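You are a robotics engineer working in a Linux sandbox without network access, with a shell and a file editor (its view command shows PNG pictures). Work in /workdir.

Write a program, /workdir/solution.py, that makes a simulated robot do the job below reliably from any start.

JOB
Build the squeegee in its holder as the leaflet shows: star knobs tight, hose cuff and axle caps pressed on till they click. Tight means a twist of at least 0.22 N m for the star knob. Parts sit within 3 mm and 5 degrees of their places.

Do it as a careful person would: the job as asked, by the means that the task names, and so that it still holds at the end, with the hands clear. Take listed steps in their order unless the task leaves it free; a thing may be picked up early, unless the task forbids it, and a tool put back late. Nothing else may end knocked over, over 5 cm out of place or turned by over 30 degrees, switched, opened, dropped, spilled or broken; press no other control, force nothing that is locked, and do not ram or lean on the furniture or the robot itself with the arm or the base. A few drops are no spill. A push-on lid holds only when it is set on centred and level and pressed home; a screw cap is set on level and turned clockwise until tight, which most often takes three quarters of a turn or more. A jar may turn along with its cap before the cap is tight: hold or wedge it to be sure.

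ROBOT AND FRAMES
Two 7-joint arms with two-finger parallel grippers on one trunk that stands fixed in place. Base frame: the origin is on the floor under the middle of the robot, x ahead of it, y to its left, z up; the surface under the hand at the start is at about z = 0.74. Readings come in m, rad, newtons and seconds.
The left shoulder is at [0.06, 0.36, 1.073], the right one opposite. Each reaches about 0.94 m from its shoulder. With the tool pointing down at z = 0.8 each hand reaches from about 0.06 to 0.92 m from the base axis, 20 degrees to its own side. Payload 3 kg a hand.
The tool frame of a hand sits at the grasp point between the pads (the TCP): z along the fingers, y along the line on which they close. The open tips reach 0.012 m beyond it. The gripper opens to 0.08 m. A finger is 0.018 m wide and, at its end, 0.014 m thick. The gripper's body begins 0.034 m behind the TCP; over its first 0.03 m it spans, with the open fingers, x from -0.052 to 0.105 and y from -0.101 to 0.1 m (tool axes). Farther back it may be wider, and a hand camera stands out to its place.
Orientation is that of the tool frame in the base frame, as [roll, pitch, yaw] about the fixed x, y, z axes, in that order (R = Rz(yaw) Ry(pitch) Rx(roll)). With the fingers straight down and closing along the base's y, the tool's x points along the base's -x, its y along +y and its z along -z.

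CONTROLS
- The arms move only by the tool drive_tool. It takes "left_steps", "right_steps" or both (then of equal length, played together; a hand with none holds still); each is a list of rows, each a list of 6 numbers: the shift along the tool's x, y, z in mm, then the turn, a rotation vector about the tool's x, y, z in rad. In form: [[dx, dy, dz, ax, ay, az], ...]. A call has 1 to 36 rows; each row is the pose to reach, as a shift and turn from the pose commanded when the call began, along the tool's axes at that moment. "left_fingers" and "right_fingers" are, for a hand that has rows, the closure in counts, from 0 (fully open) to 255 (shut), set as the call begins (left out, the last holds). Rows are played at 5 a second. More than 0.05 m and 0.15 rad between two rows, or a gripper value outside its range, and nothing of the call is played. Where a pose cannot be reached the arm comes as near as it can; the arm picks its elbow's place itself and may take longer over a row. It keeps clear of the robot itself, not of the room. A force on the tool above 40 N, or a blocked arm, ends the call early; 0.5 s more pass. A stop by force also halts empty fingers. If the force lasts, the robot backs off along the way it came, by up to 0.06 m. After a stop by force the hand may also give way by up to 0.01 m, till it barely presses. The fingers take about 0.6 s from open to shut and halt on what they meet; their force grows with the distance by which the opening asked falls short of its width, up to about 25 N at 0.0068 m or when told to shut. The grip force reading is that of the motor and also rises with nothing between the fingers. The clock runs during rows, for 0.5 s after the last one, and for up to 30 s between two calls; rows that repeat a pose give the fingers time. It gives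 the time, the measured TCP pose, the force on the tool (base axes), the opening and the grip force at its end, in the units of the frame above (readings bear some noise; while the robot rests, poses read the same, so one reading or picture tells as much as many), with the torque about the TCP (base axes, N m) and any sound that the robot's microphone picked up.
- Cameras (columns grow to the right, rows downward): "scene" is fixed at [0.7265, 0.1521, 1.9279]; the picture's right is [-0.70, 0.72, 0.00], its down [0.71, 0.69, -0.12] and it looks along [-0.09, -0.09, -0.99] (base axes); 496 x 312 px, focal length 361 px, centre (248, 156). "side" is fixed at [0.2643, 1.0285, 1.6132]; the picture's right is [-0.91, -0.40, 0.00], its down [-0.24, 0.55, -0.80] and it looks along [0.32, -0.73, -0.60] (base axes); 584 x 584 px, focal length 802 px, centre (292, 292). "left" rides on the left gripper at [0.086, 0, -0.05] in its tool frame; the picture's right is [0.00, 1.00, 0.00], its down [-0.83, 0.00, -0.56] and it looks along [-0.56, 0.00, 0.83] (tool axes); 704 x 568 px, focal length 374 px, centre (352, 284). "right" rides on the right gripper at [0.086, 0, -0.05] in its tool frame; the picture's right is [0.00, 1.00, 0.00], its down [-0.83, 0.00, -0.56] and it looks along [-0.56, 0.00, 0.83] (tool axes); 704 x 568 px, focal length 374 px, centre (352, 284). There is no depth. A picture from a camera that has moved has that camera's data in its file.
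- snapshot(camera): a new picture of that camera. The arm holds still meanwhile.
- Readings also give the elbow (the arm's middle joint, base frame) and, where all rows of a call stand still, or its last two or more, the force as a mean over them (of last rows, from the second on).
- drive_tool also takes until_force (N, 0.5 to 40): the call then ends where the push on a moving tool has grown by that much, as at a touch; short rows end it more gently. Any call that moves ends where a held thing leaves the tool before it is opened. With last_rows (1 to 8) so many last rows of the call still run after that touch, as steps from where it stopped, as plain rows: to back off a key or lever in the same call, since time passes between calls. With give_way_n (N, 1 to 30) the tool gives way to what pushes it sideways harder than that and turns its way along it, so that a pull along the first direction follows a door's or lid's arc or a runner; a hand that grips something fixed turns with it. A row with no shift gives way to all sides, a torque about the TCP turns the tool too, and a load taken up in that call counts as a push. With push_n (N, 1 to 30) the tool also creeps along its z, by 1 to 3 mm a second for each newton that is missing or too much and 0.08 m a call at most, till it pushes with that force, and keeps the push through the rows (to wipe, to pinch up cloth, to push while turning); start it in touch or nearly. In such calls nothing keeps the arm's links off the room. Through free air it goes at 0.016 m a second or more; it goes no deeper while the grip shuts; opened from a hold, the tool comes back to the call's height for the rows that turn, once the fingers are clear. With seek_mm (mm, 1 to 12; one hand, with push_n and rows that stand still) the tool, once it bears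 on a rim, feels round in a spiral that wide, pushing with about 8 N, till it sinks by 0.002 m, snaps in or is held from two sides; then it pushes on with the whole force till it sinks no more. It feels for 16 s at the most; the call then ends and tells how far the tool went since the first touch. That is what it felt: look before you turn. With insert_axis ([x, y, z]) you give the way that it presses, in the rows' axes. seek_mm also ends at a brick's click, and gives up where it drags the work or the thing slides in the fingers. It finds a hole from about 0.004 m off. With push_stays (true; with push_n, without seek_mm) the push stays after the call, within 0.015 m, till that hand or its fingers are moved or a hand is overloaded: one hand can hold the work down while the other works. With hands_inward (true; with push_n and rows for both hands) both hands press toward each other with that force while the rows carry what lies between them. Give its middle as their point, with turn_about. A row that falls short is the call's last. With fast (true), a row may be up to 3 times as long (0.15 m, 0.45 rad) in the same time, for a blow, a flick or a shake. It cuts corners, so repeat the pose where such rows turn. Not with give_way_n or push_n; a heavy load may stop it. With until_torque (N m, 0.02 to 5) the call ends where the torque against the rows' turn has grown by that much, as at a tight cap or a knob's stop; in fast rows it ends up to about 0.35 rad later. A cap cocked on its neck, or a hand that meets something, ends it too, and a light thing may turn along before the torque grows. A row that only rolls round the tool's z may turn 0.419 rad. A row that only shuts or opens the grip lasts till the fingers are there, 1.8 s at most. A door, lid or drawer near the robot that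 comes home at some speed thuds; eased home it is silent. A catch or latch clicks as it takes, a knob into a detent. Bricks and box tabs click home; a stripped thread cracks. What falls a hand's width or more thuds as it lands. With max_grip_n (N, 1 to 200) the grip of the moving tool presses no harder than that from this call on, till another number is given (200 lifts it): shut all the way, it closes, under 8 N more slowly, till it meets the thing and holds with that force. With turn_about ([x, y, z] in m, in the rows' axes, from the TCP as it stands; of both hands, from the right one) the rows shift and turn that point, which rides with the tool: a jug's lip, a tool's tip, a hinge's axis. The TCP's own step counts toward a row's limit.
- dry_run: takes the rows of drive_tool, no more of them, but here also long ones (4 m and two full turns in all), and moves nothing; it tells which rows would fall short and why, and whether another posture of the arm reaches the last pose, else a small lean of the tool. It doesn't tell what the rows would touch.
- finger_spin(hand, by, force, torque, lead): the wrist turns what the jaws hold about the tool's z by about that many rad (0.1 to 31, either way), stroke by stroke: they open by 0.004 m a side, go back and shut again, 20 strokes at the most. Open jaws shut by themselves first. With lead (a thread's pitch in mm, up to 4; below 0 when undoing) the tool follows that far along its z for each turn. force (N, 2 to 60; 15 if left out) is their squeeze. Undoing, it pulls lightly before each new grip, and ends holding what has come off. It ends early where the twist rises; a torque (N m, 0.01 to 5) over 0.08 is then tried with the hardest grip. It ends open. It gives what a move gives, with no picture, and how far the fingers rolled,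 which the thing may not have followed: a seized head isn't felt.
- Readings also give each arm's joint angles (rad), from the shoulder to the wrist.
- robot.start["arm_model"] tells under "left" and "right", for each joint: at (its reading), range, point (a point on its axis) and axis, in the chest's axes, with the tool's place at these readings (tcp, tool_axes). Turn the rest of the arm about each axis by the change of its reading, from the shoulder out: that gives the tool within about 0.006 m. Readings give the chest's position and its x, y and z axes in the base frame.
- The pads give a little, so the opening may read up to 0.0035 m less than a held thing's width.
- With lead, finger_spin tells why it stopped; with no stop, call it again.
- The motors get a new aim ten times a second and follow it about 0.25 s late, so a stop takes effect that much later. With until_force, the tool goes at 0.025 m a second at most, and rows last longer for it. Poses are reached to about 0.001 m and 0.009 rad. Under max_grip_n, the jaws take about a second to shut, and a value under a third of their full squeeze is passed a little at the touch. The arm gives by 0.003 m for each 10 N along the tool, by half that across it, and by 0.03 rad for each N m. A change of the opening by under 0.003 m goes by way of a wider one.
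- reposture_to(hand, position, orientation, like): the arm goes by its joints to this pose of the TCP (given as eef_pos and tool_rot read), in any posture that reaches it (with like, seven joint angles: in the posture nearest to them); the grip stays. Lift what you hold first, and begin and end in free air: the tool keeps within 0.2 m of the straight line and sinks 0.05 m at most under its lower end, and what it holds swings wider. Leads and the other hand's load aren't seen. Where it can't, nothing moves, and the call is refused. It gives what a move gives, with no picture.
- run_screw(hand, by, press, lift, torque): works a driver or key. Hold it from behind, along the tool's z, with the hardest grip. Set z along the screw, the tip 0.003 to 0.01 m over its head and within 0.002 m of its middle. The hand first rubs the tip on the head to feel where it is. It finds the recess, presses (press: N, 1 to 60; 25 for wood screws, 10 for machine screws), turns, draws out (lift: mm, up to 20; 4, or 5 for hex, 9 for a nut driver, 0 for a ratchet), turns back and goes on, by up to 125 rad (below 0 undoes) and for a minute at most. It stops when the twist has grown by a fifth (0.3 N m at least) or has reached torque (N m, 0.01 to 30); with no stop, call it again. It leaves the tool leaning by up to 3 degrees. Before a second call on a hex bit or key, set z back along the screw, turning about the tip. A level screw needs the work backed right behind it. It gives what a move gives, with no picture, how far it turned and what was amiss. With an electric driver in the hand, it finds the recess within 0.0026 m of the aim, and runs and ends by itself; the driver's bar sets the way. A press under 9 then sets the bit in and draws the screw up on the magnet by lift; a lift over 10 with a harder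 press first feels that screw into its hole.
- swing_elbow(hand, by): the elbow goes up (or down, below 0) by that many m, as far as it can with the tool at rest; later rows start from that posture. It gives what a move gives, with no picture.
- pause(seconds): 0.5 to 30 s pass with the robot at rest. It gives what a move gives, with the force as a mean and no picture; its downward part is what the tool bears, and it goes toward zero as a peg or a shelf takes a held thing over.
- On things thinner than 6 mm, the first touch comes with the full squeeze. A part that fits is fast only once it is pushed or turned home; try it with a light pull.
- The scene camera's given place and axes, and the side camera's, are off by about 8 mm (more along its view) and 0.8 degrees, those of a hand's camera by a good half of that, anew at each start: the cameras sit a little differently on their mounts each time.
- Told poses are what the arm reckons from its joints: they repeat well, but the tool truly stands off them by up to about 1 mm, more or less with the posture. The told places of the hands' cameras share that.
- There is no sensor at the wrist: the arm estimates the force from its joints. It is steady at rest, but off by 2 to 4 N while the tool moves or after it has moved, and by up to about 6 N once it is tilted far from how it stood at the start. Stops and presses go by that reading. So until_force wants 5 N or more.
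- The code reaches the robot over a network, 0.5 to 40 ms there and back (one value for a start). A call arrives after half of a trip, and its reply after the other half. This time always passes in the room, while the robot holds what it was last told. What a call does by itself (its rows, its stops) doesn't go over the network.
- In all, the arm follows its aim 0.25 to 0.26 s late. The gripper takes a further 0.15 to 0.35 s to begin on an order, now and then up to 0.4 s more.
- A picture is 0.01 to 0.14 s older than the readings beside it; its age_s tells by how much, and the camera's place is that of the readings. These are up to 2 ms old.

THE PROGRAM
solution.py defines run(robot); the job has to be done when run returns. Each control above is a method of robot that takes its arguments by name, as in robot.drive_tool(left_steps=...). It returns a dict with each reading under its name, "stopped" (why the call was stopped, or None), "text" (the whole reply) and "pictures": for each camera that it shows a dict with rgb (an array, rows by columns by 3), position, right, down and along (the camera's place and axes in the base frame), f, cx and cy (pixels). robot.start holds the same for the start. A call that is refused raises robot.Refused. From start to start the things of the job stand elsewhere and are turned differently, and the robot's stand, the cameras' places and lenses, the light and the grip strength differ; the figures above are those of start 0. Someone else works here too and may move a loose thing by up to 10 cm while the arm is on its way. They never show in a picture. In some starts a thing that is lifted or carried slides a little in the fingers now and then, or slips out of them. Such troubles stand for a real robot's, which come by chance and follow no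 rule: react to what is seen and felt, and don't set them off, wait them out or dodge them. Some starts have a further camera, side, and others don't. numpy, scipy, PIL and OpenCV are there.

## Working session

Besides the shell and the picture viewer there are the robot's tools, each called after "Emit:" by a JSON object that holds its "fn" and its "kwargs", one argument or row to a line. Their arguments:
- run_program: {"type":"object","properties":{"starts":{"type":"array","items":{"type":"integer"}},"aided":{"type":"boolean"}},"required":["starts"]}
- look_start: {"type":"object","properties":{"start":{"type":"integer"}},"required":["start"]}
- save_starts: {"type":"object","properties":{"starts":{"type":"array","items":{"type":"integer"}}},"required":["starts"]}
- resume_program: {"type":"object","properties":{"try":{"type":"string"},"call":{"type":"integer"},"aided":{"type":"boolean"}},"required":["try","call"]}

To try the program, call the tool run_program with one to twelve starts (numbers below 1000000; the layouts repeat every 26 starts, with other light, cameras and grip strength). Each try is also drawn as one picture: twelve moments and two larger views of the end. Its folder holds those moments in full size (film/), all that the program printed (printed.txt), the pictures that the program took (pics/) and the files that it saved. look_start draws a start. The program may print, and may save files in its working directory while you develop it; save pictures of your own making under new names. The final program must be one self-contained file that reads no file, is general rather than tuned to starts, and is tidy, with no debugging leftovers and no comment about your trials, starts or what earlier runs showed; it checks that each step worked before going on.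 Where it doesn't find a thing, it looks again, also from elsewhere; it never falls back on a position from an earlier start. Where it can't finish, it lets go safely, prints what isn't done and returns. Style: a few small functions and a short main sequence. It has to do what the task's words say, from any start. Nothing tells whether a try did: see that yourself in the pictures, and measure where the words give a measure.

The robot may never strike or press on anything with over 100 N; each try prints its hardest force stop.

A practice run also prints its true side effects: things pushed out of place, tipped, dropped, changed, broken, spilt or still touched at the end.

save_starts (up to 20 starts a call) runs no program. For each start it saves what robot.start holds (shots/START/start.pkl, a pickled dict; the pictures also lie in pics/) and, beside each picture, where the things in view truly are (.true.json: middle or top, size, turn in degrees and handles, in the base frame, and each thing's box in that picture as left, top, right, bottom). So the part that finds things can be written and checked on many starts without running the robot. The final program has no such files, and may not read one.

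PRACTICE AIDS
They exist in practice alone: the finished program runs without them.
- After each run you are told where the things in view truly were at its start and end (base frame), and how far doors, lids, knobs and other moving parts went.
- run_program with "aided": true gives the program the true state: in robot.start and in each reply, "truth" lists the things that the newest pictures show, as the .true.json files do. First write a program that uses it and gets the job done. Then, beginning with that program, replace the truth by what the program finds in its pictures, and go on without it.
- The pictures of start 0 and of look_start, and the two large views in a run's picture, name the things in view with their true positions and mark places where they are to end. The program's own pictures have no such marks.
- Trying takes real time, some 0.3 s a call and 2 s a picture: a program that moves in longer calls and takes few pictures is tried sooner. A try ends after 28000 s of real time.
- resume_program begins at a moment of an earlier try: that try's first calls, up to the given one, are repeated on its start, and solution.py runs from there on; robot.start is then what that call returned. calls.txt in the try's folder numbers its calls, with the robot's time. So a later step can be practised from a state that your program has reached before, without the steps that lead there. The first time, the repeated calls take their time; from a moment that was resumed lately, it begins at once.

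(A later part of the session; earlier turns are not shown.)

Emit:
{"fn": "run_program", "kwargs": {
  "starts": [0,1,2,3,8,12]
}}

```text
start 0: the program ran to its end; ended at 165 s after 80 calls; force stops 0; side effects: none; picture: runs/019_start0/film.png
truly, at the start (base frame, m): notched rubber strip middle [0.657, -0.05, 0.764], turned -90.0 degrees; plain rubber strip middle [0.597, -0.077, 0.764], turned -86.0 degrees; clamp cover middle [0.72, -0.05, 0.744], turned -90.0 degrees; thick washer middle [0.884, 0.318, 0.744], turned 49.0 degrees; thick washer middle [0.691, 0.377, 0.744], turned 38.0 degrees; thick washer middle [0.739, -0.286, 0.744], turned 111.0 degrees; thick washer middle [0.674, -0.349, 0.744], turned 84.0 degrees; flanged bush middle [0.67, 0.206, 0.75], turned 164.0 degrees; bumper wheel middle [0.689, 0.285, 0.748], turned 15.0 degrees; flanged bush middle [0.69, -0.4, 0.75], turned 142.0 degrees; bumper wheel middle [0.717, -0.593, 0.748], turned -27.0 degrees; neck seal middle [0.623, 0.431, 0.744], turned 15.0 degrees; debris grid middle [0.785, -0.259, 0.749], turned 41.0 degrees; star knob middle [0.721, 0.207, 0.753], turned -178.0 degrees; star knob middle [0.889, 0.221, 0.753], turned 33.0 degrees; star knob middle [0.765, -0.351, 0.753], turned -51.0 degrees
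truly, at the end (base frame, m): notched rubber strip middle [0.66, -0.049, 0.764], turned -90.0 degrees; plain rubber strip middle [0.622, -0.028, 0.764], turned -85.0 degrees; clamp cover middle [0.72, -0.05, 0.744], turned -90.0 degrees; thick washer middle [0.884, 0.318, 0.744], turned 49.0 degrees; thick washer middle [0.691, 0.377, 0.744], turned 38.0 degrees; thick washer middle [0.739, -0.286, 0.744], turned 111.0 degrees; thick washer middle [0.674, -0.349, 0.744], turned 84.0 degrees; flanged bush middle [0.67, 0.206, 0.75], turned 164.0 degrees; bumper wheel middle [0.689, 0.285, 0.748], turned 15.0 degrees; flanged bush middle [0.69, -0.4, 0.75], turned 142.0 degrees; bumper wheel middle [0.717, -0.593, 0.748], turned -27.0 degrees; neck seal middle [0.623, 0.431, 0.744], turned 15.0 degrees; debris grid middle [0.785, -0.259, 0.749], turned 41.0 degrees; star knob middle [0.721, 0.207, 0.753], turned -178.0 degrees; star knob middle [0.889, 0.221, 0.753], turned 33.0 degrees; star knob middle [0.765, -0.351, 0.753], turned -51.0 degrees
Setback: the fingers missed the plain rubber strip.
Setback: the fingers struck the plain rubber strip.
Setback: the fingers struck the plain rubber strip.
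Setback: the fingers struck the plain rubber strip.
Setback: the fingers struck the plain rubber strip.
Setback: the fingers struck the plain rubber strip.
Not done: plain rubber strip, notched rubber strip, clamp cover, thick washer, thick washer, thick washer, thick washer, star knob, star knob, star knob, star knob, debris grid, neck seal, hose cuff, flanged bush, flanged bush, bumper wheel, bumper wheel, axle cap, axle cap
real s 242 cpu 16

start 1: the program ran to its end; ended at 394 s after 195 calls; force stops 0; side effects: none; picture: runs/019_start1/film.png
truly, at the start (base frame, m): notched rubber strip middle [0.657, -0.077, 0.764], turned -90.0 degrees; plain rubber strip middle [0.602, -0.032, 0.764], turned -89.0 degrees; clamp cover middle [0.733, -0.053, 0.744], turned -89.0 degrees; thick washer middle [0.625, 0.424, 0.744], turned 2.0 degrees; thick washer middle [0.683, 0.204, 0.744], turned 137.0 degrees; thick washer middle [0.777, -0.271, 0.744], turned -158.0 degrees; thick washer middle [0.676, -0.482, 0.744], turned 13.0 degrees; flanged bush middle [0.652, 0.484, 0.75], turned -83.0 degrees; bumper wheel middle [0.762, 0.2, 0.748], turned 156.0 degrees; flanged bush middle [0.861, -0.319, 0.75], turned 39.0 degrees; bumper wheel middle [0.669, -0.398, 0.748], turned -109.0 degrees; neck seal middle [0.641, 0.276, 0.744], turned 59.0 degrees; debris grid middle [0.83, -0.427, 0.749], turned 103.0 degrees; star knob middle [0.626, 0.207, 0.753], turned -76.0 degrees; star knob middle [0.724, 0.29, 0.753], turned 113.0 degrees; star knob middle [0.725, -0.304, 0.753], turned -93.0 degrees
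truly, at the end (base frame, m): notched rubber strip middle [0.839, -0.051, 0.777], turned -90.0 degrees; plain rubber strip middle [0.795, -0.052, 0.777], turned -90.0 degrees; clamp cover middle [0.817, -0.051, 0.805], turned -90.0 degrees; thick washer middle [0.626, 0.424, 0.744], turned 5.0 degrees; thick washer middle [0.683, 0.204, 0.744], turned 137.0 degrees; thick washer middle [0.777, -0.271, 0.744], turned -158.0 degrees; thick washer middle [0.676, -0.482, 0.744], turned 13.0 degrees; flanged bush middle [0.652, 0.484, 0.75], turned -83.0 degrees; bumper wheel middle [0.762, 0.2, 0.748], turned 156.0 degrees; flanged bush middle [0.861, -0.319, 0.75], turned 39.0 degrees; bumper wheel middle [0.669, -0.398, 0.748], turned -109.0 degrees; neck seal middle [0.641, 0.276, 0.744], turned 59.0 degrees; debris grid middle [0.83, -0.427, 0.749], turned 103.0 degrees; star knob middle [0.626, 0.207, 0.753], turned -76.0 degrees; star knob middle [0.724, 0.29, 0.753], turned 113.0 degrees; star knob middle [0.725, -0.304, 0.753], turned -93.0 degrees
Setback: the notched rubber strip has slid in the fingers.
Setback: the thick washer has slid in the fingers.
Setback: the thick washer has slid in the fingers.
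Setback: the thick washer has slid in the fingers.
Setback: the thick washer has slid in the fingers.
Setback: the thick washer has slid in the fingers.
Setback: the thick washer has slid in the fingers.
Not done: thick washer, thick washer, thick washer, thick washer, star knob, star knob, star knob, star knob, debris grid, neck seal, hose cuff, flanged bush, flanged bush, bumper wheel, bumper wheel, axle cap, axle cap
real s 752 cpu 25

start 2: the program ran to its end; ended at 395 s after 198 calls; force stops 0; side effects: none; picture: runs/019_start2/film.png
truly, at the start (base frame, m): notched rubber strip middle [0.657, 0.05, 0.764], turned -90.0 degrees; plain rubber strip middle [0.602, 0.009, 0.764], turned -89.0 degrees; clamp cover middle [0.732, 0.05, 0.744], turned -89.0 degrees; thick washer middle [0.701, 0.452, 0.744], turned 97.0 degrees; thick washer middle [0.699, 0.299, 0.744], turned -159.0 degrees; thick washer middle [0.753, -0.154, 0.744], turned -166.0 degrees; thick washer middle [0.808, -0.173, 0.744], turned 161.0 degrees; flanged bush middle [0.68, 0.369, 0.75], turned -52.0 degrees; bumper wheel middle [0.863, 0.296, 0.748], turned 87.0 degrees; flanged bush middle [0.812, -0.469, 0.75], turned -88.0 degrees; bumper wheel middle [0.638, -0.324, 0.748], turned 83.0 degrees; neck seal middle [0.671, 0.517, 0.744], turned 124.0 degrees; debris grid middle [0.856, -0.302, 0.749], turned 169.0 degrees; star knob middle [0.783, 0.385, 0.753], turned -180.0 degrees; star knob middle [0.614, 0.29, 0.753], turned 18.0 degrees; star knob middle [0.766, -0.23, 0.753], turned -34.0 degrees
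truly, at the end (base frame, m): notched rubber strip middle [0.84, 0.051, 0.777], turned -90.0 degrees; plain rubber strip middle [0.797, 0.051, 0.777], turned -90.0 degrees; clamp cover middle [0.817, 0.05, 0.805], turned -90.0 degrees; thick washer middle [0.704, 0.455, 0.744], turned 98.0 degrees; thick washer middle [0.699, 0.299, 0.744], turned -159.0 degrees; thick washer middle [0.753, -0.154, 0.744], turned -166.0 degrees; thick washer middle [0.808, -0.173, 0.744], turned 161.0 degrees; flanged bush middle [0.68, 0.369, 0.75], turned -52.0 degrees; bumper wheel middle [0.863, 0.296, 0.748], turned 87.0 degrees; flanged bush middle [0.812, -0.469, 0.75], turned -88.0 degrees; bumper wheel middle [0.638, -0.324, 0.748], turned 83.0 degrees; neck seal middle [0.671, 0.517, 0.744], turned 124.0 degrees; debris grid middle [0.856, -0.302, 0.749], turned 169.0 degrees; star knob middle [0.783, 0.385, 0.753], turned -180.0 degrees; star knob middle [0.614, 0.29, 0.753], turned 18.0 degrees; star knob middle [0.766, -0.23, 0.753], turned -34.0 degrees
Setback: the left hand was stopped: stopped in row 11 (left hand): the held thing left the tool; the commanded pose is now the measured one.
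Setback: the thick washer has slid in the fingers.
Setback: the thick washer has slid in the fingers.
Setback: the thick washer has slid in the fingers.
Setback: the thick washer has slid in the fingers.
Setback: the thick washer has slid in the fingers.
Setback: the thick washer has slid in the fingers.
Not done: thick washer, thick washer, thick washer, thick washer, star knob, star knob, star knob, star knob, debris grid, neck seal, hose cuff, flanged bush, flanged bush, bumper wheel, bumper wheel, axle cap, axle cap
real s 720 cpu 24

start 3: the program ran to its end; ended at 386 s after 215 calls; force stops 1, the hardest at 40 N; side effects: none; picture: runs/019_start3/film.png
truly, at the start (base frame, m): notched rubber strip middle [0.657, 0.1, 0.764], turned -90.0 degrees; plain rubber strip middle [0.612, 0.1, 0.764], turned -90.0 degrees; clamp cover middle [0.736, 0.115, 0.744], turned -90.0 degrees; thick washer middle [0.565, 0.209, 0.744], turned 2.0 degrees; thick washer middle [0.728, 0.344, 0.744], turned 105.0 degrees; thick washer middle [0.616, -0.223, 0.744], turned -87.0 degrees; thick washer middle [0.565, 0.023, 0.744], turned 123.0 degrees; flanged bush middle [0.639, 0.404, 0.75], turned -17.0 degrees; bumper wheel middle [0.636, 0.475, 0.748], turned 63.0 degrees; flanged bush middle [0.917, -0.152, 0.75], turned -53.0 degrees; bumper wheel middle [0.738, -0.157, 0.748], turned 79.0 degrees; neck seal middle [0.755, 0.494, 0.744], turned 173.0 degrees; debris grid middle [0.675, -0.272, 0.749], turned 45.0 degrees; star knob middle [0.834, 0.427, 0.753], turned 42.0 degrees; star knob middle [0.618, 0.342, 0.753], turned 58.0 degrees; star knob middle [0.658, -0.141, 0.753], turned 110.0 degrees
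truly, at the end (base frame, m): notched rubber strip middle [0.84, 0.101, 0.777], turned -90.0 degrees; plain rubber strip middle [0.796, 0.101, 0.777], turned -90.0 degrees; clamp cover middle [0.817, 0.1, 0.805], turned -90.0 degrees; thick washer middle [0.808, 0.16, 0.814], turned 4.0 degrees; thick washer middle [0.82, 0.235, 0.814], turned 97.0 degrees; thick washer middle [0.821, -0.036, 0.814], turned -77.0 degrees; thick washer middle [0.808, 0.04, 0.814], turned 133.0 degrees; flanged bush middle [0.639, 0.404, 0.75], turned -17.0 degrees; bumper wheel middle [0.636, 0.475, 0.748], turned 63.0 degrees; flanged bush middle [0.917, -0.152, 0.75], turned -53.0 degrees; bumper wheel middle [0.738, -0.157, 0.748], turned 79.0 degrees; neck seal middle [0.768, 0.489, 0.744], turned 173.0 degrees; debris grid middle [0.805, 0.1, 0.839], turned 69.0 degrees; star knob middle [0.834, 0.427, 0.753], turned 42.0 degrees; star knob middle [0.618, 0.342, 0.753], turned 58.0 degrees; star knob middle [0.658, -0.141, 0.753], turned 110.0 degrees
Setback: the fingers missed the neck seal.
Setback: the fingers missed the neck seal.
Setback: the fingers missed the neck seal.
Setback: the fingers missed the neck seal.
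Setback: the fingers missed the neck seal.
Setback: the fingers missed the neck seal.
Not done: neck seal, hose cuff, flanged bush, flanged bush, bumper wheel, bumper wheel, axle cap, axle cap
real s 805 cpu 26

start 8: the program ran to its end; ended at 374 s after 195 calls; force stops 1, the hardest at 40 N; side effects: none; picture: runs/019_start8/film.png
truly, at the start (base frame, m): notched rubber strip middle [0.657, -0.05, 0.764], turned -90.0 degrees; plain rubber strip middle [0.603, -0.059, 0.764], turned -93.0 degrees; clamp cover middle [0.72, -0.05, 0.744], turned -90.0 degrees; thick washer middle [0.832, 0.163, 0.744], turned 10.0 degrees; thick washer middle [0.755, 0.199, 0.744], turned -72.0 degrees; thick washer middle [0.591, -0.362, 0.744], turned 88.0 degrees; thick washer middle [0.827, -0.523, 0.744], turned 89.0 degrees; flanged bush middle [0.595, 0.199, 0.75], turned -64.0 degrees; bumper wheel middle [0.847, 0.341, 0.748], turned 179.0 degrees; flanged bush middle [0.913, -0.354, 0.75], turned 101.0 degrees; bumper wheel middle [0.661, -0.295, 0.748], turned 57.0 degrees; neck seal middle [0.911, 0.141, 0.744], turned -5.0 degrees; debris grid middle [0.735, -0.273, 0.749], turned -172.0 degrees; star knob middle [0.74, 0.256, 0.753], turned -106.0 degrees; star knob middle [0.663, 0.196, 0.753], turned -9.0 degrees; star knob middle [0.835, -0.46, 0.753], turned 138.0 degrees
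truly, at the end (base frame, m): notched rubber strip middle [0.84, -0.051, 0.777], turned -90.0 degrees; plain rubber strip middle [0.794, -0.051, 0.777], turned -90.0 degrees; clamp cover middle [0.817, -0.05, 0.805], turned -90.0 degrees; thick washer middle [0.832, 0.163, 0.744], turned 10.0 degrees; thick washer middle [0.759, 0.199, 0.744], turned -72.0 degrees; thick washer middle [0.591, -0.362, 0.744], turned 88.0 degrees; thick washer middle [0.827, -0.523, 0.744], turned 89.0 degrees; flanged bush middle [0.595, 0.199, 0.75], turned -64.0 degrees; bumper wheel middle [0.847, 0.341, 0.748], turned 179.0 degrees; flanged bush middle [0.913, -0.354, 0.75], turned 101.0 degrees; bumper wheel middle [0.661, -0.295, 0.748], turned 57.0 degrees; neck seal middle [0.911, 0.141, 0.744], turned -5.0 degrees; debris grid middle [0.735, -0.273, 0.749], turned -172.0 degrees; star knob middle [0.74, 0.256, 0.753], turned -106.0 degrees; star knob middle [0.663, 0.196, 0.753], turned -9.0 degrees; star knob middle [0.835, -0.46, 0.753], turned 138.0 degrees
Setback: the plain rubber strip has slid in the fingers.
Setback: the thick washer has slid in the fingers.
Setback: the thick washer has slid in the fingers.
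Setback: the thick washer has slid in the fingers.
Setback: the thick washer has slid in the fingers.
Setback: the thick washer has slid in the fingers.
Setback: the thick washer has slid in the fingers.
Not done: thick washer, thick washer, thick washer, thick washer, star knob, star knob, star knob, star knob, debris grid, neck seal, hose cuff, flanged bush, flanged bush, bumper wheel, bumper wheel, axle cap, axle cap
real s 659 cpu 24

start 12: the program ran to its end; ended at 643 s after 313 calls; force stops 1, the hardest at 40 N; side effects: none; picture: runs/019_start12/film.png
truly, at the start (base frame, m): notched rubber strip middle [0.707, 0.05, 0.764], turned -90.0 degrees; plain rubber strip middle [0.639, 0.037, 0.764], turned -88.0 degrees; clamp cover middle [0.779, 0.048, 0.744], turned -89.0 degrees; thick washer middle [0.828, 0.319, 0.744], turned -8.0 degrees; thick washer middle [0.834, 0.381, 0.744], turned 23.0 degrees; thick washer middle [0.707, -0.518, 0.744], turned 178.0 degrees; thick washer middle [0.658, -0.407, 0.744], turned -120.0 degrees; flanged bush middle [0.873, 0.446, 0.75], turned -38.0 degrees; bumper wheel middle [0.756, 0.333, 0.748], turned 22.0 degrees; flanged bush middle [0.684, -0.338, 0.75], turned -159.0 degrees; bumper wheel middle [0.881, -0.455, 0.748], turned 100.0 degrees; neck seal middle [0.781, 0.451, 0.744], turned 35.0 degrees; debris grid middle [0.766, -0.303, 0.749], turned -121.0 degrees; star knob middle [0.656, 0.367, 0.753], turned 106.0 degrees; star knob middle [0.664, 0.261, 0.753], turned 71.0 degrees; star knob middle [0.761, -0.197, 0.753], turned -49.0 degrees
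truly, at the end (base frame, m): notched rubber strip middle [0.889, 0.049, 0.777], turned -90.0 degrees; plain rubber strip middle [0.845, 0.05, 0.777], turned -90.0 degrees; clamp cover middle [0.868, 0.049, 0.805], turned -90.0 degrees; thick washer middle [0.828, 0.319, 0.744], turned -8.0 degrees; thick washer middle [0.834, 0.381, 0.744], turned 23.0 degrees; thick washer middle [0.87, 0.185, 0.814], turned -114.0 degrees; thick washer middle [0.707, 0.053, 0.744], turned -69.0 degrees; flanged bush middle [0.873, 0.446, 0.75], turned -38.0 degrees; bumper wheel middle [0.756, 0.333, 0.748], turned 22.0 degrees; flanged bush middle [0.684, -0.338, 0.75], turned -159.0 degrees; bumper wheel middle [0.881, -0.455, 0.748], turned 100.0 degrees; neck seal middle [0.781, 0.451, 0.744], turned 35.0 degrees; debris grid middle [0.766, -0.303, 0.749], turned -121.0 degrees; star knob middle [0.656, 0.367, 0.753], turned 106.0 degrees; star knob middle [0.664, 0.261, 0.753], turned 71.0 degrees; star knob middle [0.761, -0.197, 0.753], turned -49.0 degrees
Setback: the left hand was stopped: stopped in row 7 (left hand): the held thing left the tool; the commanded pose is now the measured one.
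Setback: the clamp cover is not where it was.
Setback: the left hand was stopped: stopped in row 11 (left hand): the held thing left the tool; the commanded pose is now the measured one.
Setback: the left hand was stopped: stopped in row 7 (left hand): the held thing left the tool; the commanded pose is now the measured one.
Setback: the clamp cover is not where it was.
Setback: a thick washer is not where it was.
Setback: the left hand was stopped: stopped in row 15 (left hand): the held thing left the tool; the commanded pose is now the measured one.
Setback: a thick washer is not where it was.
Setback: a thick washer is not where it was.
Setback: the left hand was stopped: stopped in row 11 (left hand): the held thing left the tool; the commanded pose is now the measured one.
Setback: the thick washer has slid in the fingers.
Setback: a thick washer is not where it was.
Setback: a thick washer is not where it was.
Not done: thick washer, thick washer, thick washer, star knob, star knob, star knob, star knob, debris grid, neck seal, hose cuff, flanged bush, flanged bush, bumper wheel, bumper wheel, axle cap, axle cap
real s 1029 cpu 52
```

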